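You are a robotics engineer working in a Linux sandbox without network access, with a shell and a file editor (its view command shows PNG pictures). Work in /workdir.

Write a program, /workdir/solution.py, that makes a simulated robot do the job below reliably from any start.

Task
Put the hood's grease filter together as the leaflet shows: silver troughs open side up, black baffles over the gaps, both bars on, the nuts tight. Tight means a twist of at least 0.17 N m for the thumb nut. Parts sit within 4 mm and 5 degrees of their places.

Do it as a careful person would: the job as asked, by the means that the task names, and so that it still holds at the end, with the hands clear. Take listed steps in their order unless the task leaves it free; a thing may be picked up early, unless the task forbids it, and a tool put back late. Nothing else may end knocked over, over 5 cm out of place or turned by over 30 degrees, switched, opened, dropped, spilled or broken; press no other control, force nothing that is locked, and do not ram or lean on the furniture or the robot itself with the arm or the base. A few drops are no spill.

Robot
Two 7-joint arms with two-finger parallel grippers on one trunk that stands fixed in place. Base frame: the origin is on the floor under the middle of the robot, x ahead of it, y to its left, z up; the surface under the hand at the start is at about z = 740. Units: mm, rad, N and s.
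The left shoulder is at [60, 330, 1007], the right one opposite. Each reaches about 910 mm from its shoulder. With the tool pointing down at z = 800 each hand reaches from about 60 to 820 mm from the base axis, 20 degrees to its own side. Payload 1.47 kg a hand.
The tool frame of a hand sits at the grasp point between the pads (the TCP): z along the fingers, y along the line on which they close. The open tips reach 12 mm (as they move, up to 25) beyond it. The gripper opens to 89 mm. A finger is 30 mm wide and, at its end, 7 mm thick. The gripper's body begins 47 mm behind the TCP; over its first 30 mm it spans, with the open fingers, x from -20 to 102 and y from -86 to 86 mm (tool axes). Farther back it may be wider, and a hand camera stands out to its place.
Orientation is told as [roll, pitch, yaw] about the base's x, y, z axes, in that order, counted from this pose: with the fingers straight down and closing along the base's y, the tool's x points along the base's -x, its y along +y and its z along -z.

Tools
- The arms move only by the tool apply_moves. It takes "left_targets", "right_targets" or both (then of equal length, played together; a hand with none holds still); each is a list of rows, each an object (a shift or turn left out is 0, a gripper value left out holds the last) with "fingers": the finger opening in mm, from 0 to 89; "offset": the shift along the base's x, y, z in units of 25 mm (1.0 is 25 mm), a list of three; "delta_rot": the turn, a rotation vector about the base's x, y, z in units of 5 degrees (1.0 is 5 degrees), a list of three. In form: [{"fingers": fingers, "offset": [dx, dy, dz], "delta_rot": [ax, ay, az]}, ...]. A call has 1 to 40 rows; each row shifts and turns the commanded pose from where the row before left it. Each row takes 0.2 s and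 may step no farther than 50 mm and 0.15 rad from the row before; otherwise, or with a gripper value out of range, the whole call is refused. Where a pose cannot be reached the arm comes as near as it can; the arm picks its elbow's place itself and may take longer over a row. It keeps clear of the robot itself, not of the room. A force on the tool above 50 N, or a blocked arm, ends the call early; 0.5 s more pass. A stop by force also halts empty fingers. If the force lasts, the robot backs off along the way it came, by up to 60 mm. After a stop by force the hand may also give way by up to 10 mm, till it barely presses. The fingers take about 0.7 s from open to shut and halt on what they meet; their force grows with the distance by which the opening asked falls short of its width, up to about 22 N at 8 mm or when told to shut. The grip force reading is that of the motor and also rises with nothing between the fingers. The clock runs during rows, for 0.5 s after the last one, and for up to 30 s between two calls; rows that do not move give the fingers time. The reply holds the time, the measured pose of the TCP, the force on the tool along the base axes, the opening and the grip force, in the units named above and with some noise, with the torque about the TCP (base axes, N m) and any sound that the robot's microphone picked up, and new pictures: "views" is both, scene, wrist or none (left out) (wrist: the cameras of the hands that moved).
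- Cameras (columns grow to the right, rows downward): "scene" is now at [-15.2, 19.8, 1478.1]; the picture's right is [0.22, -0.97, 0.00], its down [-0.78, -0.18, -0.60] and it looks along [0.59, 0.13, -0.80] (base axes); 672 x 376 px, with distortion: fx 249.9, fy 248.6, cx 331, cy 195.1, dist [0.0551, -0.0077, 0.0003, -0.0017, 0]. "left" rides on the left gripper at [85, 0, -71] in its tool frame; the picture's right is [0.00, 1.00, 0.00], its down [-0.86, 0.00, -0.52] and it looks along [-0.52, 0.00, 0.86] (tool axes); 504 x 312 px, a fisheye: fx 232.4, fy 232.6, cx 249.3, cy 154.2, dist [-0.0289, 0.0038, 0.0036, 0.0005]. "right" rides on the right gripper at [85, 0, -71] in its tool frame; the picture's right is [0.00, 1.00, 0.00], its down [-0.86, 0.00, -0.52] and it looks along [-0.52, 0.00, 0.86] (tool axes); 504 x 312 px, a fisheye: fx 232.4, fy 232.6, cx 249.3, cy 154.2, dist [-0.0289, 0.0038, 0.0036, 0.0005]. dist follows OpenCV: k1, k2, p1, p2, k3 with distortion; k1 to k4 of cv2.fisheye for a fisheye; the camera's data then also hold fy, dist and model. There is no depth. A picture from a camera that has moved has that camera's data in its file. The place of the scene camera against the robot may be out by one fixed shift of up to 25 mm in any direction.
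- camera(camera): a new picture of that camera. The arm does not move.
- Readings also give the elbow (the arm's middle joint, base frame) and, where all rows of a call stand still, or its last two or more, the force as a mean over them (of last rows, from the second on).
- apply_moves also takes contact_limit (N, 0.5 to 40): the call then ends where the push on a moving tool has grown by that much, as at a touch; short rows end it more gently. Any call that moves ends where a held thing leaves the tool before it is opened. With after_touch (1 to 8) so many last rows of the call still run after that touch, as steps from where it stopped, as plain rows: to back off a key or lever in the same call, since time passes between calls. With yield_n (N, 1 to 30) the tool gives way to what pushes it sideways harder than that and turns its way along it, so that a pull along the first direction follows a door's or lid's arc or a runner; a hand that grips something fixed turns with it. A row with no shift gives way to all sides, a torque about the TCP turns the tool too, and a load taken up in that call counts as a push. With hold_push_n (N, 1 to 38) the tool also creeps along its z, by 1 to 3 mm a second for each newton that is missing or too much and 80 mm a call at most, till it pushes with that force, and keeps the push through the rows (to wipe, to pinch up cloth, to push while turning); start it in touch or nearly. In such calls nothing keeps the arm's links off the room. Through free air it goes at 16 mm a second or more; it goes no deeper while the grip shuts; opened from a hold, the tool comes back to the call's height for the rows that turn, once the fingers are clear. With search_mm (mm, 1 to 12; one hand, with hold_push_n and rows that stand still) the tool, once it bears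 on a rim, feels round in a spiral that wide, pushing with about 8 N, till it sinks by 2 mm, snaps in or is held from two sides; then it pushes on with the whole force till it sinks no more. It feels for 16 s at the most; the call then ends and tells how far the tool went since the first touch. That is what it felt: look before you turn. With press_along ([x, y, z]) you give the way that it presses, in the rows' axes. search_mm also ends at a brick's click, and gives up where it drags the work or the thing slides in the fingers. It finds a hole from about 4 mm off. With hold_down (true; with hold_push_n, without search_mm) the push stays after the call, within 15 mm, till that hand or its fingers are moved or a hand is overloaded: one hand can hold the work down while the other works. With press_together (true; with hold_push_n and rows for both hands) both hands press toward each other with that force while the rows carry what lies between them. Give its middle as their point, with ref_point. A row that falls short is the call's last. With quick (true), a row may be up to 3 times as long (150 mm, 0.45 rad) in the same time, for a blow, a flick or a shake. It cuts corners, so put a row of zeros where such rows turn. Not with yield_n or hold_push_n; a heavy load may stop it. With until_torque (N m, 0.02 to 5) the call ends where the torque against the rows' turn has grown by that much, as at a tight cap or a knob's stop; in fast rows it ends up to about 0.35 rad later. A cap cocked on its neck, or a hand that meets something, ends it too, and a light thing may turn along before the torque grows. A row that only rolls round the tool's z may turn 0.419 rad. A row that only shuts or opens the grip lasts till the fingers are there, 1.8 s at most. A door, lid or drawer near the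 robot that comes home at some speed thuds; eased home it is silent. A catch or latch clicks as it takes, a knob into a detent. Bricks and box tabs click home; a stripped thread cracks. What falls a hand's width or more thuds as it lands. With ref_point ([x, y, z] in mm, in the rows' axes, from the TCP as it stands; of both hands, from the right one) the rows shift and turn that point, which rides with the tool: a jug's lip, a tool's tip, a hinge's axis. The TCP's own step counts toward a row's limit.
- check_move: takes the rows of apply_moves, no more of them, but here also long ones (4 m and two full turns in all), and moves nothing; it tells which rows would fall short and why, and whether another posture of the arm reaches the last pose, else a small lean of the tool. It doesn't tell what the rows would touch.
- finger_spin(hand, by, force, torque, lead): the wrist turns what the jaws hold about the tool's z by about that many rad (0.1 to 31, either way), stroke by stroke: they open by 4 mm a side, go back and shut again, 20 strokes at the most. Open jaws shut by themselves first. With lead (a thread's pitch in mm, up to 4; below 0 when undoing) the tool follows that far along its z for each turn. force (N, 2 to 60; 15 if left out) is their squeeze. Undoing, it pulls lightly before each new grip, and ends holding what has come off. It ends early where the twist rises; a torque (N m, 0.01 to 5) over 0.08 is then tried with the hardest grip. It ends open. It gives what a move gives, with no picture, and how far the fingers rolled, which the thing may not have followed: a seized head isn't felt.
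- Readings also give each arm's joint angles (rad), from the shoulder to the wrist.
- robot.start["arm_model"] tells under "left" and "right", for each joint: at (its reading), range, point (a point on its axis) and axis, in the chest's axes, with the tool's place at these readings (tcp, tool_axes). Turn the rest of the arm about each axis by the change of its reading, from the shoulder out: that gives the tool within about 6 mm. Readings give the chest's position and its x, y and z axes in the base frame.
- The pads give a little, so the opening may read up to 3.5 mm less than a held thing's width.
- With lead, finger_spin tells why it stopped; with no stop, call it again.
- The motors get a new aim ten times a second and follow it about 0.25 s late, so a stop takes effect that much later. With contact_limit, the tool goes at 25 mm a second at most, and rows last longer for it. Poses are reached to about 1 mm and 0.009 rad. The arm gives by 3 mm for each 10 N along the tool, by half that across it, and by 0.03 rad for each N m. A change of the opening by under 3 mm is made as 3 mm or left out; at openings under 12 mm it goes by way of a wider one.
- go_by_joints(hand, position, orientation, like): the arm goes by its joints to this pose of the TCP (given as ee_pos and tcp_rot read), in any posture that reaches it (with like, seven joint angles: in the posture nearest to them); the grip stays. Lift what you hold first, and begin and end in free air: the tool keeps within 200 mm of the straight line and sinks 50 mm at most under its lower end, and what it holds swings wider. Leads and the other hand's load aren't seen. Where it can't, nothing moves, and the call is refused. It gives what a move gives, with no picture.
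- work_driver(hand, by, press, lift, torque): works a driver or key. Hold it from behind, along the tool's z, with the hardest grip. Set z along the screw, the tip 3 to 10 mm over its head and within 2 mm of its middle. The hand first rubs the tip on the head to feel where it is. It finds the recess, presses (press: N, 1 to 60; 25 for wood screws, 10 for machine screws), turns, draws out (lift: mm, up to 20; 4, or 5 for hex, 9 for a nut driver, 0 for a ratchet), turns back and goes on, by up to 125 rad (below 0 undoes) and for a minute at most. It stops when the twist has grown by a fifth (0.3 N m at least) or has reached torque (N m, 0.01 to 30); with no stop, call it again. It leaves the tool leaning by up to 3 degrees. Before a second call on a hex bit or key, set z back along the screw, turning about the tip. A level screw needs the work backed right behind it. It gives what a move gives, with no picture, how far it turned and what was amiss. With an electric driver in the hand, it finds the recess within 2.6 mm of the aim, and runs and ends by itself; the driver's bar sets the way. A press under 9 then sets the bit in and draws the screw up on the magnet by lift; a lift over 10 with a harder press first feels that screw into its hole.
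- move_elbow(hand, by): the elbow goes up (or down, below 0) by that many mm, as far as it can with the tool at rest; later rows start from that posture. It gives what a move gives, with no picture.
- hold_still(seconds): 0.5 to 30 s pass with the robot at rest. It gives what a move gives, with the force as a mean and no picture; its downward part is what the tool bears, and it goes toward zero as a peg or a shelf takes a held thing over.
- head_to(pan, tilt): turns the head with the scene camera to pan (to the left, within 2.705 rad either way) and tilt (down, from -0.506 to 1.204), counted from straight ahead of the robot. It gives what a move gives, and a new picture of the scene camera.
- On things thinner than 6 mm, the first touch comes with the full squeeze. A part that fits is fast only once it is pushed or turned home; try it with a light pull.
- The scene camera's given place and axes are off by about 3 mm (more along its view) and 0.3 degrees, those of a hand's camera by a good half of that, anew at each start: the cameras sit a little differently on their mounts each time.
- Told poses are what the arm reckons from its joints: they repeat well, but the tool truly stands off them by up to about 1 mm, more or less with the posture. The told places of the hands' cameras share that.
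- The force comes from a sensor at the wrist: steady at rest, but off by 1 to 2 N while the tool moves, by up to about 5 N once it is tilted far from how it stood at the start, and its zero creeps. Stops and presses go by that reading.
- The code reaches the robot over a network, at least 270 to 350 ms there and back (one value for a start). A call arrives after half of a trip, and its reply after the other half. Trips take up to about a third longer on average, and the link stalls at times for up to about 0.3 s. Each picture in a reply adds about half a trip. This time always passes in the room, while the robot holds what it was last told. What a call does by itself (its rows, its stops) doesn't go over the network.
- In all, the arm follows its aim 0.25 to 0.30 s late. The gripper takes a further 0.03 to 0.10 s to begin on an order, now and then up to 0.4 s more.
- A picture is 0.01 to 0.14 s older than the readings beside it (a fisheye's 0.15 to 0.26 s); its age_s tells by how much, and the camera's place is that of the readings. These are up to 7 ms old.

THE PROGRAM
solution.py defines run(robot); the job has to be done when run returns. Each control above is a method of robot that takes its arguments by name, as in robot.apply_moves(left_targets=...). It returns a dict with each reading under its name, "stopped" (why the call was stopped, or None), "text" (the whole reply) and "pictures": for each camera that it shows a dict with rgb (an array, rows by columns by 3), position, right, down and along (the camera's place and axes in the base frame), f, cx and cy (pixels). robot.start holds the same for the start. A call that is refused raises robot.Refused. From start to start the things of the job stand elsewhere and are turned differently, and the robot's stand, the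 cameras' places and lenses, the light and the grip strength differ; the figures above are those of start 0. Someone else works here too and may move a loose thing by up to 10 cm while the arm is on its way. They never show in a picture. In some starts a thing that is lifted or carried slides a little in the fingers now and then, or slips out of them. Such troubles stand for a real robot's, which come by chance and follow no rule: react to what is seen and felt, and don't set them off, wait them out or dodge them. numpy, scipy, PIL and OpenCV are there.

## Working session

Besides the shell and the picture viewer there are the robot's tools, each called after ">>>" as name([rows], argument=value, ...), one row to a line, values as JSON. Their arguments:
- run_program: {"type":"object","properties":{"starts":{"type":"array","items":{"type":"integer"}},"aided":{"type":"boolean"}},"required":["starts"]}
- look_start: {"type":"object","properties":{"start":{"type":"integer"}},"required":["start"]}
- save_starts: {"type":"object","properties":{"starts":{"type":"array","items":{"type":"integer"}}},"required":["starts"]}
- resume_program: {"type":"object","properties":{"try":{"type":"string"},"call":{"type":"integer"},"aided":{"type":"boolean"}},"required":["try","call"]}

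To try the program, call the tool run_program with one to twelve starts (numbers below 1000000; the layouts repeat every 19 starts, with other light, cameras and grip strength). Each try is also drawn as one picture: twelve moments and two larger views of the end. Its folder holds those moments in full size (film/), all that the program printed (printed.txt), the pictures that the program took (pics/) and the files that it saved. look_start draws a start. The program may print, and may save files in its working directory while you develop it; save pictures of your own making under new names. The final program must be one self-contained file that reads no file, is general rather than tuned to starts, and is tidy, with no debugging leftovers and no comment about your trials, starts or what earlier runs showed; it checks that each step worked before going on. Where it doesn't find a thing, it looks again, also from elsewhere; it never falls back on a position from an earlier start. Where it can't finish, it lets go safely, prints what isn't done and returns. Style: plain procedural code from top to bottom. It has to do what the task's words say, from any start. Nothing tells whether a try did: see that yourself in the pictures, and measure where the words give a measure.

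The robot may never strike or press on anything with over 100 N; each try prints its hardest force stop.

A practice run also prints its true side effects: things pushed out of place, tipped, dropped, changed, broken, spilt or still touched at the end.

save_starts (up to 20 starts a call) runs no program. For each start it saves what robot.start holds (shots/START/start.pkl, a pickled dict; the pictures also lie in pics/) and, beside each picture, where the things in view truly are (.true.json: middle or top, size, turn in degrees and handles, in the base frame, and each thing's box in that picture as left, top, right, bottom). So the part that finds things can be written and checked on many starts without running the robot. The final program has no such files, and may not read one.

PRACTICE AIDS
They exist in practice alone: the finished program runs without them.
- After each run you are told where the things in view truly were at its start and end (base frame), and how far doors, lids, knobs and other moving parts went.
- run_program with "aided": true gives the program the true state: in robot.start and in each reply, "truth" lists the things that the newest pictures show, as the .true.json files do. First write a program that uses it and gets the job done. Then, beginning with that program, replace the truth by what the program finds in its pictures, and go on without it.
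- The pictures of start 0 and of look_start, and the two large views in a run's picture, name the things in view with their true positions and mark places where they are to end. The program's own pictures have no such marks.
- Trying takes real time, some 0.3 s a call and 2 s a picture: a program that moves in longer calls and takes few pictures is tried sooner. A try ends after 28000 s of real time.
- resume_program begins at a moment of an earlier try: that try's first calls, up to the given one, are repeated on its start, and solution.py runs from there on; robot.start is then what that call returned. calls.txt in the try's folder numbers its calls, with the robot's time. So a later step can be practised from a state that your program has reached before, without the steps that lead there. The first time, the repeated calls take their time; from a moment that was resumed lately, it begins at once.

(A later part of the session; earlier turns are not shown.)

```bash
cd /workdir && cat src/10_base.py src/20_models.py src/30_pictures.py src/40_fit.py
```

```text
"""Assemble the grease filter: five troughs, four baffles, two clamp bars, four thumb nuts.

Lengths are in mm and poses are 4x4 matrices in the base frame. A part's own frame has its
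origin in the middle of its underside, x along its length and z up.
"""
from copy import copy
from itertools import islice
from types import SimpleNamespace

import cv2
import numpy as np
from scipy import fft
from scipy.spatial.transform import Rotation

TABLE = 740.0
BOARD = 8.0
EASY_REACH, FULL_REACH = 630, 641
STRAIGHT_ELBOW = 0.45
SIDE = {"left": 1, "right": -1}
OTHER = {"left": "right", "right": "left"}
UP = np.array([0.0, 0.0, 1.0])
FINGERS_DOWN = np.diag([-1.0, 1.0, -1.0, 1.0])
SIGNS = ((1, 1), (1, -1), (-1, 1), (-1, -1))


class Setback(Exception):
    """A step went wrong."""


# ---------------------------------------------------------------- poses

def shift(x=0.0, y=0.0, z=0.0):
    pose = np.eye(4)
    pose[:3, 3] = x, y, z
    return pose


def turn(x=0.0, y=0.0, z=0.0):
    """The turn by a rotation vector given in degrees."""
    pose = np.eye(4)
    pose[:3, :3] = Rotation.from_rotvec([x, y, z], degrees=True).as_matrix()
    return pose


def nudge(six):
    return shift(*six[:3]) @ turn(*six[3:])


def inverse(pose):
    return np.linalg.inv(pose)


def carry(pose, points):
    return np.asarray(points, float) @ pose[:3, :3].T + pose[:3, 3]


def turn_of(pose):
    return Rotation.from_matrix(pose[:3, :3]).as_rotvec(degrees=True)


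def yaw_of(pose):
    return np.degrees(np.arctan2(pose[1, 0], pose[0, 0]))


def tilt_of(pose):
    return np.degrees(np.arccos(np.clip(pose[2, 2], -1, 1)))


def level(pose, z=TABLE):
    return shift(pose[0, 3], pose[1, 3], z) @ turn(z=yaw_of(pose))


def unit(vectors):
    return vectors / (np.linalg.norm(vectors, axis=-1, keepdims=True) + 1e-12)


def apart(a, b):
    """The level distance between two poses."""
    return float(np.linalg.norm(a[:2, 3] - b[:2, 3]))


# ---------------------------------------------------------------- shapes of the parts

def line(start, end, spacing=5.0):
    """Points on a straight edge, each with its direction."""
    start, end = np.array(start, float), np.array(end, float)
    length = np.linalg.norm(end - start)
    count = max(2, round(length / spacing))
    along = 0.5 + ((np.arange(count) + 0.5) / count - 0.5) * (1 - 1 / length)
    return np.hstack([start + along[:, None] * (end - start), np.tile((end - start) / length, (count, 1))])


def ring(x, y, z, radius, count):
    angle = (np.arange(count) + 0.25) * 2 * np.pi / count
    c, s, zero = np.cos(angle), np.sin(angle), np.zeros(count)
    return np.stack([x + radius * c, y + radius * s, z + zero, -s, c, zero], 1)


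def shape(size, edges, boxes):
    """A part that is symmetric in x and y, from the edges and solid boxes of one quarter."""
    edges, boxes = np.vstack(edges), np.array(boxes, float)
    mirrored = [np.sort(boxes * (a, b, 1), axis=1) for a, b in SIGNS]
    for quarter in mirrored:
        for axis in (0, 1):
            middle = boxes[:, 0, axis] == 0
            quarter[middle, :, axis] = boxes[middle, 1, axis][:, None] * (-1, 1)
    return SimpleNamespace(size=np.array(size, float), boxes=np.unique(np.vstack(mirrored), axis=0),
                           edges=np.vstack([edges * (a, b, 1, a, b, 1) for a, b in SIGNS]))


def frame_shape():
    rim, block, ledge, tooth = 23, 24, 3.9, 22
    edges = [line((0, y, z), (112, y, z), 7) for y, z in ((100, rim), (96, rim), (96, ledge), (72, ledge), (100, 0))]
    edges += [line((x, 0, z), (x, 70, z), 7) for x, z in ((135, rim), (130.3, rim), (130.3, 0), (135, 0))]
    edges += [line((112, y, block), (135, y, block)) for y in (70, 100)]
    edges += [line((x, 70, z), (x, 97, z)) for x, z in ((112, block), (135, block), (112, ledge))]
    edges += [line((x, y, ledge), (x, y, block), 7) for x, y in ((112, 70), (135, 100))]
    boxes = [((0, 96, 0), (135, 100, rim)), ((130.3, 0, 0), (135, 100, rim)),
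             ((112, 70, 0), (135, 100, block)), ((0, 72, 0), (135, 100, ledge)), ((121, 82.5, 0), (126, 87.5, 38))]
    for x in (24, 72):
        for half, z in ((6.1, tooth), (8, ledge)):
            edges += [line((x + s * half, 77.1, z), (x + s * half, 95.5, z)) for s in (1, -1)]
            edges += [line((x - half, 77.1, z), (x + half, 77.1, z))]
        boxes += [((x - 6.1, 77.1, 0), (x + 6.1, 95.5, tooth)), ((x - 8, 77.1, 0), (x + 8, 95.5, 14))]
    return shape((270, 200, 24), edges, boxes)


def trough_shape():
    edges = [line((0, y, z), (95, y, z), step) for y, z, step in ((14.5, 15.6, 6), (15.2, 0.9, 6), (12.6, 1.6, 9))]
    edges += [line((95, y, 1), (95, y, 15.6), 4) for y in (13, 15)] + [line((95, 0, 2.1), (95, 13, 2.1), 1.6)]
    return shape((190, 30, 16), edges, [((0, 13, 0), (95, 15, 15.5)), ((0, 0, 0), (95, 15, 1.5))])


def baffle_shape():
    edges = [line((0, y, z), (95, y, z), 6) for y, z in ((15.2, -0.3), (15.1, 13.8))]
    edges += [line((95, 15, 1), (95, 15, 13.7), 4), line((95, 0, 13.7), (95, 15, 13.7), 2)]
    return shape((190, 30, 14), edges, [((0, 13, 0), (95, 15, 13.7)), ((0, 0, 12), (95, 15, 13.7))])


def bar_shape():
    edges = [line((0, 11.1, 5), (131, 11.1, 5), 6), line((134, 0, 5), (134, 9, 5), 2.5), ring(123.5, 0, 5, 3.15, 5),
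             line((0, 11.1, 0), (131, 11.1, 0), 12), line((0, 5.4, 20.6), (28, 5.4, 20.6), 6),
             line((0, 5.8, 5), (28, 5.8, 5), 6), line((29.6, 0, 6.5), (29.6, 4.5, 6.5), 2),
             line((29.2, 0, 20.6), (29.2, 4.5, 20.6), 2), line((29.3, 5.3, 6), (29.3, 5.3, 19), 4)]
    return shape((268, 22, 22), edges, [((0, 0, 0), (134, 11.1, 5)), ((0, 0, 0), (29.2, 5.3, 20.6))])


SHAPES = {"frame": frame_shape(), "trough": trough_shape(), "baffle": baffle_shape(),
          "bar": bar_shape(), "nut": shape((25, 25, 15), [ring(0, 0, 15, 12.5, 4)],
                                            [((0, 0, 0), (x, y, 15)) for x, y in ((12.4, 5), (9.5, 9.5), (5, 12.4))])}
NUT_MIDDLE = 9.4
BODY = np.vstack([np.mgrid[-20:102:5j, -86:86:7j, -90:-47:2j].reshape(3, -1).T,
                  ring(0, 0, -170, 70, 12)[:, :3], ring(0, 0, -247, 80, 12)[:, :3]])
PLACES = {"trough": [shift(x, 0, 4) @ turn(z=90) for x in (-96, -48, 0, 48, 96)],
          "baffle": [shift(x, 0, 10) @ turn(z=90) for x in (-72, -24, 24, 72)],
          "bar": [shift(0, y, 24) for y in (-85, 85)],
          "nut": [shift(123.5 * a, 85 * b, 29) for a, b in SIGNS]}


def thing(kind, pose, score=1.0, boxes=None):
    """Something on the table, with the boxes that it fills in its own frame."""
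    return SimpleNamespace(kind=kind, pose=pose, score=score, flat=False,
                           boxes=SHAPES[kind].boxes if boxes is None else np.array(boxes))


def blocked(points, eye, boxes):
    """Which points are hidden from the eye by one of the boxes."""
    way = eye - points
    way = np.where(np.abs(way) < 1e-9, 1e-9, way)[:, None]
    a, b = (boxes[:, 0] + 0.05 - points[:, None]) / way, (boxes[:, 1] - 0.05 - points[:, None]) / way
    enter, leave = np.minimum(a, b).max(2), np.maximum(a, b).min(2)
    return ((enter < leave) & (leave > 0) & (enter < 1)).any(1)


def nut_edges(eye):
    """The outline of a nut and the mouth of its hole, as they show from the eye."""
    bearing = np.arctan2(eye[1], eye[0])
    edges = [ring(0, 0, 15 if eye[2] > 7 else 0, 2.9, 10)] if abs(eye[2] - 7) > 0.2 * np.linalg.norm(eye) else []
    for radius, low, high, count in ((12.4, 5, 13.8, 28), (7.2, 0, 5, 12)):
        for z, facing in ((low, eye[2] < low), (high, eye[2] > high)):
            rim = ring(0, 0, z, radius, count)
            edges.append(rim[facing | (rim[:, :2] @ eye[:2] > radius ** 2)])
        spread = np.arccos(min(1.0, radius / (np.hypot(*eye[:2]) + 1e-9)))
        for angle in (bearing + spread, bearing - spread) if spread > 0.8 else ():
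            x, y = radius * np.cos(angle), radius * np.sin(angle)
            edges.append(line((x, y, low), (x, y, high), 2))
    edges = np.vstack(edges)
    steps = edges[:, None, :3] + unit(eye - edges[:, :3])[:, None] * np.arange(1, 30, 1.5)[:, None]
    inside = (np.hypot(steps[..., 0], steps[..., 1]) < 12.1) & (np.abs(steps[..., 2] - NUT_MIDDLE) < 4.3)
    return edges[~inside.any(1)]


def edges_from(kind, eye):
    if kind == "nut":
        return nut_edges(eye)
    model = SHAPES[kind]
    return model.edges[~blocked(model.edges[:, :3], eye, model.boxes)]


def fingertip(opening):
    """How far the fingertips reach beyond the tool's grasp point."""
    return float(np.interp(opening, (0, 10, 20, 30, 38, 45, 60, 75, 89),
                           (24.4, 25, 25.4, 25.2, 24.6, 23.6, 21.1, 17.4, 12.4)))


def finger_hulls(opening):
    """Corner points, in the tool's frame, of the convex pieces of both fingers."""
    y, z = opening / 2, fingertip(opening)
    pieces = ((15, ((y, z), (y + 7, z), (y, z - 12), (y + 9, z - 12))),
              (15, ((y, z - 12), (y + 12.5, z - 12), (y, z - 52), (y + 14, z - 52))),
              (12, ((y + 2, z - 48), (y + 17, z - 44), (y + 41, z - 72), (y + 2, z - 72))))
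    return [np.array([(x, side * v, w) for x in (-half, half) for v, w in outline])
            for side in (1, -1) for half, outline in pieces]


def gripper_points(opening):
    """Points on the fingers, the body and the wrist, in the tool's frame."""
    y, z = opening / 2, fingertip(opening)
    outline = [(y + out, z - back) for back in (0, 4) for out in (0, 3.5, 7)]
    outline += [(y + out, z - back) for back in (8, 12, 16, 21, 27, 35, 44) for out in (0, 6.5, 13)]
    outline += [(y + 17, z - 44), (y + 30, z - 60)]
    fingers = [(x, side * v, w) for x in np.linspace(-15, 15, 7) for v, w in outline for side in (1, -1)]
    return np.vstack([fingers, BODY])


def spine(kind, pose, short=0.0):
    """Points along the middle of a part, up to so far short of its ends."""
    half = 0.0 if kind == "nut" else SHAPES[kind].size[0] / 2 - short
    return carry(pose, [(x, 0, 10) for x in np.linspace(-half, half, 25)])


def clearance(points, things, least=20.0):
    """The least distance from the points to any of the things, counted up to the given one."""
    for other in things:
        local = carry(inverse(other.pose), points)
        near = (local > other.boxes.min((0, 1)) - least) & (local < other.boxes.max((0, 1)) + least)
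        local = local[near.all(1), None]
        outside = np.maximum(np.maximum(other.boxes[:, 0] - local, local - other.boxes[:, 1]), 0)
        least = np.linalg.norm(outside, axis=2).min(initial=least)
    return least


# ---------------------------------------------------------------- pictures of the hand cameras

MOUNT = shift(85, 0, -71) @ turn(y=-31.1) @ turn(z=90)


def pixels(view, points):
    """Fisheye projection of points in the camera's frame."""
    x, y, z = np.moveaxis(points, -1, 0)
    radius = np.hypot(x, y) + 1e-9
    angle = np.arctan2(radius, z)
    k, a2 = view.dist, np.minimum(angle, 1.4) ** 2
    scale = angle * (1 + a2 * (k[0] + a2 * (k[1] + a2 * (k[2] + a2 * k[3])))) / radius
    return np.stack([x * scale, y * scale], -1) * view.focal + view.centre


def project(view, points):
    return pixels(view, carry(inverse(view.camera), points))


def sample(image, places, mode=cv2.INTER_LINEAR):
    places = places.astype(np.float32)
    return cv2.remap(image, places[..., 0], places[..., 1], mode, borderMode=cv2.BORDER_REPLICATE)


def in_sight(view, places):
    return sample(view.open, places[None], cv2.INTER_NEAREST)[0] > 0


def make_view(picture, opening, mount_error, white=0.0):
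    """A picture with its camera's pose, its tool's pose and the mask of what the gripper leaves open."""
    told = np.eye(4)
    told[:3] = np.stack([picture[key] for key in ("right", "down", "along", "position")], 1)
    told[:3, :3] = Rotation.from_matrix(told[:3, :3]).as_matrix()
    rgb = np.asarray(picture["rgb"])
    view = SimpleNamespace(told=told, camera=told @ mount_error, tool=told @ inverse(MOUNT), dist=picture["dist"],
                           focal=np.array([picture["f"], picture["fy"]]),
                           centre=np.array([picture["cx"], picture["cy"]]), faint=0.02,
                           log=cv2.GaussianBlur(np.log(rgb.astype(np.float32) + 20), (0, 0), 0.6) - white)
    view.rgb = rgb  #DBG
    height, width = rgb.shape[:2]
    rows, columns = np.mgrid[:height, :width]
    shut = (np.hypot(columns - width / 2, rows - height / 2) > width / 2 - 4) | (rows > height - 20)
    shut = shut.astype(np.uint8)
    shut[[0, -1]] = shut[:, [0, -1]] = 1
    for hull in finger_hulls(opening):
        outline = pixels(view, carry(inverse(MOUNT @ mount_error), hull))
        cv2.fillConvexPoly(shut, cv2.convexHull(np.round(outline).astype(np.int32)), 1)
    view.open = 1 - cv2.dilate(shut, np.ones((7, 7), np.uint8))
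    return view


def white_of(views):
    """The camera's colour cast, from the bright and least coloured parts of its pictures."""
    shades = np.vstack([view.log[view.open > 0][::20] for view in views])
    shades = shades[shades[:, 0] > np.median(shades[:, 0])]
    shades = shades - shades[:, 1:2]
    return np.median(shades[shades[:, 0] <= np.median(shades[:, 0])], 0)


def wood_of(log):
    return log[..., 0] - log[..., 1]


def brass_of(log):
    return log[..., 1] - log[..., 2] - 1.6 * wood_of(log)


# ---------------------------------------------------------------- fitting a shape to the edges in pictures

def visible_edges(view, kind, pose, others):
    """The part's edge points that this view shows, and where in the picture."""
    edges = edges_from(kind, (inverse(pose) @ view.camera)[:3, 3])
    points = carry(pose, edges[:, :3])
    places = project(view, points)
    keep = in_sight(view, places)
    for other in others:
        if keep.any() and apart(other.pose, pose) < 300:
            local = inverse(other.pose)
            keep[keep] = ~blocked(carry(local, points[keep]), (local @ view.camera)[:3, 3], other.boxes)
    return edges[keep], places[keep]


def edge_profiles(view, kind, pose, others, reach):
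    """Across each visible edge point: the picture's edges nearby, and how the point moves with the pose."""
    edges, places = visible_edges(view, kind, pose, others)
    if len(edges) < 4:
        return None
    points = edges[:, :3]
    to_camera = inverse(view.camera) @ pose
    slopes = np.stack([pixels(view, carry(to_camera, points + step)) - places for step in 0.1 * np.eye(3)], -1) / 0.1
    along = unit(np.einsum("nij,nj->ni", slopes, edges[:, 3:]))
    across = along[:, ::-1] * (1, -1)
    pull = np.einsum("ni,nij->nj", across, slopes)
    steps = np.arange(-reach - 1, reach + 1.1, 0.5)
    strip = sum(sample(view.log, places[:, None] + steps[:, None] * across[:, None] + k * along[:, None],
                       cv2.INTER_CUBIC) for k in (-3, -1.5, 0, 1.5, 3)) / 5
    contrast = np.sqrt(((strip[:, 2:] - strip[:, :-2]) ** 2).mean(2))
    before, middle, after = contrast[:, :-2], contrast[:, 1:-1], contrast[:, 2:]
    peak = (middle > before) & (middle >= after)
    offset = steps[2:-2] + peak * 0.25 * (before - after) / np.minimum(before - 2 * middle + after, -1e-9)
    return SimpleNamespace(offset=offset, strength=peak * middle ** 2 / (middle ** 2 + view.faint ** 2),
                           motion=np.hstack([pull, np.radians(np.cross(points, pull))]))


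def all_profiles(views, kind, pose, others, reach):
    found = [p for p in (edge_profiles(view, kind, pose, others, reach) for view in views) if p]
    if not found:
        return None
    return SimpleNamespace(**{key: np.vstack([vars(p)[key] for p in found]) for key in vars(found[0])})


def attraction(profiles, moved, blur):
    """For each edge point: how far off the picture's edge lies, its weight, and how well they agree."""
    miss = profiles.offset - moved[:, None]
    match = profiles.strength * np.exp(-miss ** 2 / (2 * blur ** 2))
    total = match.sum(1)
    return (match * miss).sum(1) / (total + 1e-9), total / (total + 0.15), match.max(1)


def best_jump(profiles, freedom, reach):
    """The change of pose, among many tried, that lays the most edge points on edges."""
    blur = np.exp(-np.arange(-8, 9) ** 2 / (2 * 2.6 ** 2)).astype(np.float32)
    table = cv2.filter2D(profiles.strength.astype(np.float32), -1, blur[None], borderType=cv2.BORDER_CONSTANT)
    table = np.pad(np.minimum(table, 1), ((0, 0), (1, 1)), constant_values=0.15)
    random = np.random.default_rng(0)
    rows = np.arange(0, len(table), 1 + len(table) // 500)
    best = np.zeros((1, 6))
    for spread in (1.0, 0.5, 0.25, 0.12):
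        scatter = random.normal(size=(800, 6)) * freedom * spread
        tries = np.vstack([best, np.repeat(best, 800 // len(best), 0) + scatter])
        columns = np.clip(np.round(2 * (tries @ profiles.motion[rows].T + reach) + 1), 0, table.shape[1] - 1)
        merit = table[rows, columns.astype(int)].mean(1) - 0.003 * ((tries / freedom) ** 2).sum(1)
        best = tries[np.argsort(-merit)[:8]]
    return best[0]


def fit(kind, pose, views, freedom, others=(), reach=10):
    """The pose near the given one that matches the pictures best, with the share of edges that agree.

    freedom gives the expected error along and about the part's own axes (mm, degrees)."""
    freedom = np.maximum(np.array(freedom, float), 1e-4)
    profiles = all_profiles(views, kind, pose, others, reach)
    if profiles is None:
        return pose, 0.0
    change = best_jump(profiles, freedom, reach)
    for blurs in ((1.6, 1.6, 1.2, 1.2), (1.0, 1.0, 0.8, 0.8)):
        profiles = all_profiles(views, kind, pose @ nudge(change), others, 4)
        if profiles is None:
            return pose, 0.0
        step = np.zeros(6)
        for blur in blurs:
            miss, weight, _ = attraction(profiles, profiles.motion @ step, blur)
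            weighted = profiles.motion.T * weight * min(1.0, 60 / len(weight))
            step += np.linalg.solve(weighted @ profiles.motion + np.diag(freedom ** -2),
                                    weighted @ miss - (change + step) / freedom ** 2)
        change = change + step
    return pose @ nudge(change), float(attraction(profiles, profiles.motion @ step, 1.0)[2].mean())


def best_fit(kind, starts, views, freedom, others=(), reach=10):
    return max((fit(kind, start, views, freedom, others, reach) for start in starts), key=lambda result: result[1])


def calibrate(views, frame):
    """How the camera sits on its mount, from views of the frame with the wrist turned differently."""
    freedom = np.array([5, 5, 0.1, 0.05, 0.05, 2] + [2.5, 2.5, 3] + [0.17] * 3)
    seen = [fit("frame", frame, [view], (4, 4, 3, 0, 0, 0.7), reach=14)[0] for view in views]
    matrix = np.vstack([np.hstack([frame[:3, :2], -view.told[:3, :3]]) for view in views])
    first = np.linalg.lstsq(matrix, np.hstack([(pose - frame)[:3, 3] for pose in seen]), rcond=None)[0]
    change = np.r_[first[:2], 0, 0, 0, np.median([yaw_of(inverse(frame) @ pose) for pose in seen]), first[2:], 0, 0, 0]
    for blur in (2, 1.5, 1.2, 1, 1, 0.8):
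        pose = frame @ nudge(change[:6])
        matrix, pull = np.diag(freedom ** -2), -change / freedom ** 2
        for view in views:
            view.camera = view.told @ nudge(change[6:])
            profiles = edge_profiles(view, "frame", pose, (), 5)
            local = inverse(pose) @ view.camera
            as_frame = [local @ nudge(-0.01 * step) @ inverse(local) for step in np.eye(6)]
            as_frame = np.array([np.r_[m[:3, 3], turn_of(m)] / 0.01 for m in as_frame])
            motion = np.hstack([profiles.motion, profiles.motion @ as_frame.T])
            miss, weight, _ = attraction(profiles, np.zeros(len(motion)), blur)
            matrix += 0.2 * (motion.T * weight) @ motion
            pull += 0.2 * (motion.T * weight) @ miss
        change += np.linalg.solve(matrix, pull)
    return nudge(change[6:]), frame @ nudge(change[:6])
```

```bash
cd /workdir && cat src/50_search.py src/60_arm.py
```

```text
# ---------------------------------------------------------------- searching pictures for the parts

CELL = 2.0


def grid_of(x_range, y_range):
    return np.dstack(np.meshgrid(np.arange(*x_range, CELL), np.arange(*y_range, CELL), indexing="ij"))


def overhead(views, grid, z):
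    """The views laid onto a level plane: colour, and edges as complex numbers of twice their direction."""
    points = np.dstack([grid, np.full(grid.shape[:2], z)])
    edges, colour, total = 0, 0, 1e-6
    for view in views:
        places, distance = project(view, points), np.linalg.norm(points - view.camera[:3, 3], axis=2)
        weight = sample(view.open, places, cv2.INTER_NEAREST) * (250 * (view.camera[2, 3] - z) / distance ** 2) ** 2
        image = sample(view.log, places)
        along = cv2.Sobel(image, -1, 1, 0, scale=0.25) - 1j * cv2.Sobel(image, -1, 0, 1, scale=0.25)
        edges = edges + weight * (along ** 2).mean(2) / ((abs(along) ** 2).mean(2) + 0.04 ** 2)
        colour, total = colour + weight[..., None] * image, total + weight
    return SimpleNamespace(grid=grid, z=z, edges=edges / (total + 0.03), seen=total > 0.03,
                           log=colour / total[..., None])


def peaks(merit, spacing, least, count):
    """The cells of the best local maxima."""
    merit = merit.astype(np.float32)
    cells = np.argwhere((merit >= cv2.dilate(merit, np.ones((spacing, spacing), np.uint8))) & (merit > least))
    return sorted(map(tuple, cells), key=lambda cell: -merit[cell])[:count]


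def sweep(maps, kind, height, count):
    """The poses at which the part's edges of this height lie best on the edges of the maps."""
    edges = SHAPES[kind].edges
    edges = edges[(np.abs(edges[:, 2] - height) < 1.5) & (edges[:, 5] == 0)]
    rows, columns = maps[0].edges.shape
    size = [fft.next_fast_len(n + 90) for n in (rows, columns)]
    spectra = [fft.fft2(cv2.GaussianBlur(m.edges.real, (0, 0), 0.7) + 1j * cv2.GaussianBlur(m.edges.imag, (0, 0), 0.7),
                        size).astype(np.complex64) for m in maps]
    best, choice = np.zeros((rows, columns)), np.zeros((rows, columns, 2))
    for yaw in np.arange(0, 180, 2.0):
        spin = np.exp(1j * np.radians(yaw))
        points = (edges[:, 0] + 1j * edges[:, 1]) * spin / CELL
        stencil = np.zeros(size, np.complex64)
        np.add.at(stencil, (np.round(points.real).astype(int), np.round(points.imag).astype(int)),
                  ((edges[:, 3] + 1j * edges[:, 4]) * spin) ** 2 / len(edges))
        stencil = fft.fft2(stencil).conj()
        for plane, spectrum in zip(maps, spectra):
            merit = fft.ifft2(spectrum * stencil).real[:rows, :columns]
            choice[merit > best] = yaw, plane.z - height
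            best = np.maximum(best, merit)
    return [(best[cell], shift(*maps[0].grid[cell], choice[cell][1]) @ turn(z=choice[cell][0]))
            for cell in peaks(best, 9, 0.15, count)]


def nearest(views, pose, count):
    return sorted(views, key=lambda view: apart(view.camera, pose))[:count]


def colours(views, pose, points):
    """The logarithms of red, green and blue at those points of a part that the views show."""
    found = []
    for view in views:
        places = project(view, carry(pose, points))
        found.append(sample(view.log, places[None])[0][in_sight(view, places)])
    return np.vstack(found)


def finish(views, kind, pose):
    """How far a long part's surface looks like wood, and how bright it is against its surroundings."""
    length, width = SHAPES[kind].size[:2] / 2
    top = {"trough": 7, "baffle": 14, "bar": 5}[kind]
    start = 40 if kind == "bar" else 0
    inside = colours(views, pose, np.vstack([line((a * start, 5 * b, top), (a * (length - 18), 5 * b, top))[:, :3]
                                             for a, b in SIGNS]))
    around = colours(views, pose, np.vstack([line((0, b * (width + 15), 0), (a * length, b * (width + 15), 0))[:, :3]
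                                             for a, b in SIGNS]))
    if min(len(inside), len(around)) < 10:
        return 1.0, 0.0
    return np.median(wood_of(inside)), np.median(inside[:, 0]) - np.percentile(around[:, 0], 70)


def footprint(part, margin=0.0):
    """The outline of a part from above."""
    length, width, height = SHAPES[part.kind].size
    corners = carry(part.pose, [(a * (length / 2 + margin), b * (width / 2 + margin), z)
                                for a, b in SIGNS for z in (0, height)])
    return cv2.convexHull(corners[:, :2].astype(np.float32))


def overlap(a, b, margin=0.0):
    return cv2.intersectConvexConvex(footprint(a, margin), footprint(b))[0] > 0


def identify(views, pose, freedom, others=()):
    """The trough or baffle near this pose: the black one shows its back and the silver one its inside."""
    fits = {kind: fit(kind, pose, views, freedom, others) for kind in ("trough", "baffle")}
    form = max(fits, key=lambda kind: fits[kind][1])
    wood, brightness = finish(views, form, fits[form][0])
    kind = "trough" if brightness + 2 * (fits["trough"][1] - fits["baffle"][1]) > -0.7 else "baffle"
    return thing(kind, fits[kind][0], fits[kind][1] * (wood < 0.1))


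def long_parts(views, maps):
    """Everything in the maps that may be a trough, a baffle or a bar."""
    found = []
    for merit, pose in sweep(maps[1:], "baffle", 14, 60):
        part = identify(nearest(views, pose, 4), pose, (5, 2, 4, 6, 1.5, 1))
        part.score += merit - 0.6
        found.append(part)
    for merit, pose in sweep(maps[:-1], "bar", 5, 12):
        near = nearest(views, pose, 4)
        pose, score = fit("bar", pose, near, (5, 2, 4, 2, 1, 1))
        found.append(thing("bar", pose, (score + merit - 0.6) * (finish(near, "bar", pose)[0] < 0.1)))
    return found


def brass_spots(maps):
    """Everything in the maps that may be a nut."""
    brass = np.array([cv2.blur(brass_of(m.log) * m.seen, (7, 7)) for m in maps])
    return [thing("nut", shift(*maps[0].grid[cell], maps[brass[(..., *cell)].argmax()].z - NUT_MIDDLE),
                  min(3 * brass.max(0)[cell], 0.9)) for cell in peaks(brass.max(0), 11, 0.1, 25)]


def nut_middle(views, guess):
    """The point near the guess at which all views show a disc of brass, and how full that disc is."""
    points = np.stack(np.meshgrid(*[np.arange(-15.0, 16)] * 3), -1).reshape(31, -1, 3) + guess
    total = 0
    for view in views:
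        radius = view.focal[0] * 11.5 / np.linalg.norm(view.camera[:3, 3] - guess)
        half = int(radius) + 1
        disc = (np.hypot(*np.mgrid[-half:half + 1, -half:half + 1]) < radius).astype(np.float32)
        brass = np.clip(brass_of(view.log) / 0.15, 0, 1) * view.open
        total = total + sample(cv2.filter2D(brass, -1, disc / disc.sum()), project(view, points))
    weight = np.maximum(total - 0.93 * total.max(), 1e-9)
    return (points * weight[..., None]).sum((0, 1)) / weight.sum(), total.max() / len(views)


def fit_nut(views, middle):
    """The pose of a nut that may stand, lean or lie in any direction."""
    starts = [shift(*middle) @ turn(z=360 * k / count) @ turn(y=tilt) @ shift(z=-NUT_MIDDLE)
              for tilt, count in ((0, 1), (25, 6), (48, 10), (90, 14), (140, 6), (180, 1)) for k in range(count)]
    pose = best_fit("nut", starts, views, (1, 1, 1, 12, 12, 0), reach=7)[0]
    return fit("nut", pose, views, (1, 1, 1, 4, 4, 0), reach=5)[0]


def find_leaflet(views):
    """The leaflet leans back behind the work; it stands where the views agree on its print."""
    across = np.arange(-450, 550, 3.0)
    sheet = np.concatenate(np.meshgrid(0.0, across, np.arange(0, 240, 3.0)), 1).transpose(0, 2, 1)
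    best = (0.0, shift(1100, 0, TABLE))
    for x in range(700, 1000, 5):
        prints, masks = [], []
        for view in views:
            places = project(view, carry(shift(x, 0, TABLE) @ turn(y=30), sheet))
            grey = sample(view.log, places).mean(2)
            masks.append(cv2.erode(sample(view.open, places, cv2.INTER_NEAREST), np.ones((7, 7))))
            prints.append((cv2.GaussianBlur(grey, (0, 0), 1) - cv2.GaussianBlur(grey, (0, 0), 4)) * masks[-1])
        power = np.square(prints).sum(0)
        shared, whole = (np.convolve(a.sum(1), np.ones(140), "same")
                         for a in (np.sum(prints, 0) ** 2 - power, power * (np.sum(masks, 0) - 1.0)))
        top = shared >= shared.max() - 0.01 * abs(shared.max())
        agreement = shared.max() / (whole[top].mean() + 1e-9)
        if agreement > best[0]:
            best = agreement, shift(x, across[top].mean(), TABLE)
    return thing("leaflet", best[1] @ turn(y=30), best[0], [((-3, -225, -20), (300, 225, 330))])


def find_boards(ground):
    """The wooden boards on which the parts lie."""
    wood = ((wood_of(ground.log) > 0.15) & (brass_of(ground.log) < 0.08) & ground.seen).astype(np.uint8)
    for operation, size in ((cv2.MORPH_OPEN, 3), (cv2.MORPH_CLOSE, 25), (cv2.MORPH_OPEN, 61)):
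        wood = cv2.morphologyEx(wood, operation, cv2.getStructuringElement(cv2.MORPH_ELLIPSE, (size, size)))
    boards = []
    for outline in cv2.findContours(wood, cv2.RETR_EXTERNAL, cv2.CHAIN_APPROX_NONE)[0]:
        points = ground.grid[outline[:, 0, 1], outline[:, 0, 0]]
        middle, (length, width), yaw = cv2.minAreaRect(points.astype(np.float32))
        boards.append(thing("board", shift(*middle, TABLE) @ turn(z=yaw),
                            boxes=[((-length / 2, -width / 2, 0), (length / 2, width / 2, BOARD))]))
    return boards


def bare_spots(ground, margin):
    """The points of the map around which the table top is plain."""
    plain = ground.seen & (np.abs(wood_of(ground.log)) < 0.12) & (cv2.blur(np.abs(ground.edges), (3, 3)) < 0.28)
    return cv2.distanceTransform(np.pad(plain, 1).astype(np.uint8), cv2.DIST_L2, 5)[1:-1, 1:-1] * CELL > margin


# ---------------------------------------------------------------- moving the arms

def tool_pose(job, hand):
    pose = shift(*job.reading[hand + "_ee_pos"])
    pose[:3, :3] = Rotation.from_euler("xyz", job.reading[hand + "_tcp_rot"]).as_matrix()
    return pose @ FINGERS_DOWN


def opening(job, hand):
    return job.reading[hand + "_gripper_width"]


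def upright(x, y, z, yaw):
    """The tool's pose with its fingers straight down."""
    return shift(x, y, z) @ turn(z=yaw) @ FINGERS_DOWN


def lean_and_yaw(hand, tool):
    """A tool's orientation as a lean after a yaw, the yaw counted within the range of the wrist."""
    axis = np.cross(UP, -tool[:3, 2])
    lean = unit(axis) * np.degrees(np.arctan2(np.linalg.norm(axis), -tool[2, 2]))
    yaw = yaw_of(turn(*-lean) @ tool @ FINGERS_DOWN)
    return lean, SIDE[hand] * ((SIDE[hand] * yaw + 25) % 360 - 25)


def wrist_strain(hand, tool):
    """By how many degrees the yaw lies outside the middle of the wrist's range."""
    return max(0.0, abs(SIDE[hand] * lean_and_yaw(hand, tool)[1] - 135) - 90)


def facing(hand, pose):
    """A long part's pose, taken from the end that suits the wrist."""
    return min(pose, pose @ turn(z=180), key=lambda way: wrist_strain(hand, way @ FINGERS_DOWN))


def shoulder(hand):
    return shift(60, 330 * SIDE[hand], 1007)


def stretch(hand, tool):
    """The distance from the shoulder to the wrist that this pose needs; the arm gives 649 mm."""
    to_shoulder = shoulder(hand)[:3, 3] - carry(tool, (0, 0, -247))
    along = to_shoulder @ tool[:3, 2]
    return float(np.hypot(along, np.linalg.norm(to_shoulder - along * tool[:3, 2]) - 76))


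def leaned(job, hand, tool, pivot):
    """The pose leaned back about the pivot as little as needed to be in reach and clear of the leaflet."""
    axis = np.cross(unit((pivot - shoulder(hand)[:3, 3]) * (1, 1, 0)), UP)
    for angle in np.arange(0, 56, 1.5):
        pose = shift(*pivot) @ turn(*axis * angle) @ shift(*-pivot) @ tool
        if stretch(hand, pose) <= FULL_REACH and clearance(carry(pose, BODY), [job.leaflet]) > 12:
            return pose, angle
    return None, None


def aloft(tool):
    """The pose raised until all of the gripper is above everything that lies on the table."""
    return shift(z=max(0.0, TABLE + 63 - carry(tool, gripper_points(60))[:, 2].min())) @ tool


def row(start, end):
    return {"offset": ((end[:3, 3] - start[:3, 3]) / 25).tolist(),
            "delta_rot": (turn_of(end @ inverse(start)) / 5).tolist()}


def rows_through(hand, poses, step, degrees=7.5):
    """Rows that lead the tool through the poses in straight lines."""
    rows = []
    for start, end in zip(poses, poses[1:]):
        (lean0, yaw0), (lean1, yaw1) = lean_and_yaw(hand, start), lean_and_yaw(hand, end)
        way = end[:3, 3] - start[:3, 3]
        count = int(max(np.linalg.norm(way) / step, (abs(yaw1 - yaw0) + np.linalg.norm(lean1 - lean0)) / degrees)) + 1
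        between = [shift(*start[:3, 3] + s * way) @ turn(*lean0 + s * (lean1 - lean0))
                   @ turn(z=yaw0 + s * (yaw1 - yaw0)) @ FINGERS_DOWN for s in np.linspace(0, 1, count + 1)]
        rows += [row(a, b) for a, b in zip(between, between[1:])]
    return rows


def in_reach(job, hand, tool):
    rows = rows_through(hand, [aloft(tool_pose(job, hand)), aloft(tool), tool], 100, 20)
    return "every row is in reach" in job.robot.check_move(**{hand + "_targets": rows})


def play(job, hand, rows):
    """Run the rows through free air."""
    for first in range(0, len(rows), 40):
        job.reading = job.robot.apply_moves(**{hand + "_targets": rows[first:first + 40]})
        if job.reading["stopped"]:
            raise Setback(f"the {hand} arm was stopped: {job.reading['stopped']}")


def feel(job, hand, way, limit, step=4.0):
    """Shift the tool slowly until it meets a push of so many newtons; tell whether it met one."""
    count = min(40, int(np.linalg.norm(way) / step) + 1)
    rows = [{"offset": (np.array(way) / count / 25).tolist()}] * count
    job.reading = job.robot.apply_moves(**{hand + "_targets": rows}, contact_limit=limit)
    return bool(job.reading["stopped"])


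def lift(job, hand, height):
    count = int(height / 15) + 1
    play(job, hand, [{"offset": [0, 0, height / count / 25]}] * count)


def bend_elbow(job, hand):
    """An elbow that has gone past straight cannot draw the hand back; tell whether it had to be bent again."""
    joints = list(job.reading[hand + "_joint angles"])
    if joints[3] > STRAIGHT_ELBOW:
        return False
    tool = tool_pose(job, hand)
    position = tool[:3, 3] + 20 * unit((shoulder(hand) - tool)[:3, 3])
    job.reading = job.robot.go_by_joints(hand=hand, position=position.tolist(), like=joints[:3] + [1.0] + joints[4:],
                                         orientation=list(job.reading[hand + "_tcp_rot"]))
    dbg('   BENT', joints, job.reading[hand + "_joint angles"], info(job, hand))  #DBG
    return True


def rise(job, hand):
    height = (aloft(tool_pose(job, hand)) - tool_pose(job, hand))[2, 3]
    if height > 2:
        lift(job, hand, height)
    bend_elbow(job, hand)


def set_fingers(job, hand, width):
    play(job, hand, [{"fingers": float(min(width, 89))}, {}])


def travel(job, hand, tool, fingers=None):
    """Go up and across to above the pose. One hand works at a time while the other waits at its side."""
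    if job.hand not in (None, hand):
        park(job, job.hand)
    job.hand = hand
    rise(job, hand)
    for _ in range(2):
        rows = rows_through(hand, [tool_pose(job, hand), aloft(tool)], 30)
        if fingers is not None:
            rows[0]["fingers"] = float(fingers)
            rows += [{}] * (3 - len(rows))
        play(job, hand, rows)
        if not bend_elbow(job, hand):
            break
    if np.linalg.norm((tool_pose(job, hand) - aloft(tool))[:3, 3]) > 4: dbg('   SHORT', show(aloft(tool) @ FINGERS_DOWN), info(job, hand))  #DBG


def park(job, hand):
    """Bring the arm to its side of the table, in a posture from which the wrist can turn both ways."""
    if hand == job.hand:
        travel(job, hand, upright(400, 400 * SIDE[hand], 1000, 90 * SIDE[hand]))
    job.reading = job.robot.go_by_joints(hand=hand, position=[400, 400 * SIDE[hand], 1000],
                                         orientation=[0, 0, SIDE[hand] * np.pi / 2],
                                         like=[-0.2, -0.3, 0, 2.2, 0, 1.1, -1.8])
    job.hand = None


def unwind(job, hand):
    """Roll the wrist back to the middle of its range."""
    angle = SIDE[hand] * np.degrees(-1.0 - job.reading[hand + "_joint angles"][6])
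    count = int(abs(angle) / 8) + 1
    play(job, hand, [{"delta_rot": [0, 0, angle / count / 5]}] * count)


def look(job, hand):
    reply = job.robot.camera(camera=hand)
    job.seen_truth = reply.get("truth", [])  #DBG
    return make_view(reply["pictures"][hand], opening(job, hand), job.mount_error[hand], job.white[hand])


def look_from(job, hand, tools, target, fingers=None):
    """Views of the target from as near to these poses as the arm can come."""
    views = []
    for tool in tools:
        tool = leaned(job, hand, tool, target[:3, 3])[0]
        if tool is not None:
            travel(job, hand, tool, None if views else fingers)
            views.append(look(job, hand))
    if not views:
        raise Setback("there is no place to look from")
    return views


def aim(job, hand, hold, goal):
    """Bring what rides at hold on the tool to the goal, taking out ever smaller shares of the arm's scatter."""
    for share in (1, 0.7, 0.4):
        rows = rows_through(hand, [tool_pose(job, hand), goal @ inverse(hold)], 15)
        play(job, hand, [{key: [share * value for value in values] for key, values in step.items()} for step in rows])
        error = inverse(goal) @ tool_pose(job, hand) @ hold
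        if np.hypot(*error[:2, 3]) < 0.4 and np.linalg.norm(turn_of(error)) < 0.4:
            break
    dbg('   aim', share, show(error))  #DBG
    if np.linalg.norm(error[:3, 3]) > 5:
        raise Setback(f"the {hand} arm falls short of its aim")


def rub(job, hand, steps):
    """Shift the tool step by step while it presses down lightly."""
    rows = [{"offset": (np.array(step) / 25).tolist()} for step in steps]
    job.reading = job.robot.apply_moves(**{hand + "_targets": rows}, hold_push_n=3)


def stir(job, hand):
    """Rub the held part in a small spiral on the edge that it has caught on, so that it slips in."""
    count = np.arange(37)
    path = 2 * np.minimum(count / 30, (36 - count) / 4).clip(0, 1) * np.exp(2j * np.pi * count / 9)
    rub(job, hand, [(step.real, step.imag, 0) for step in np.diff(path)])
```

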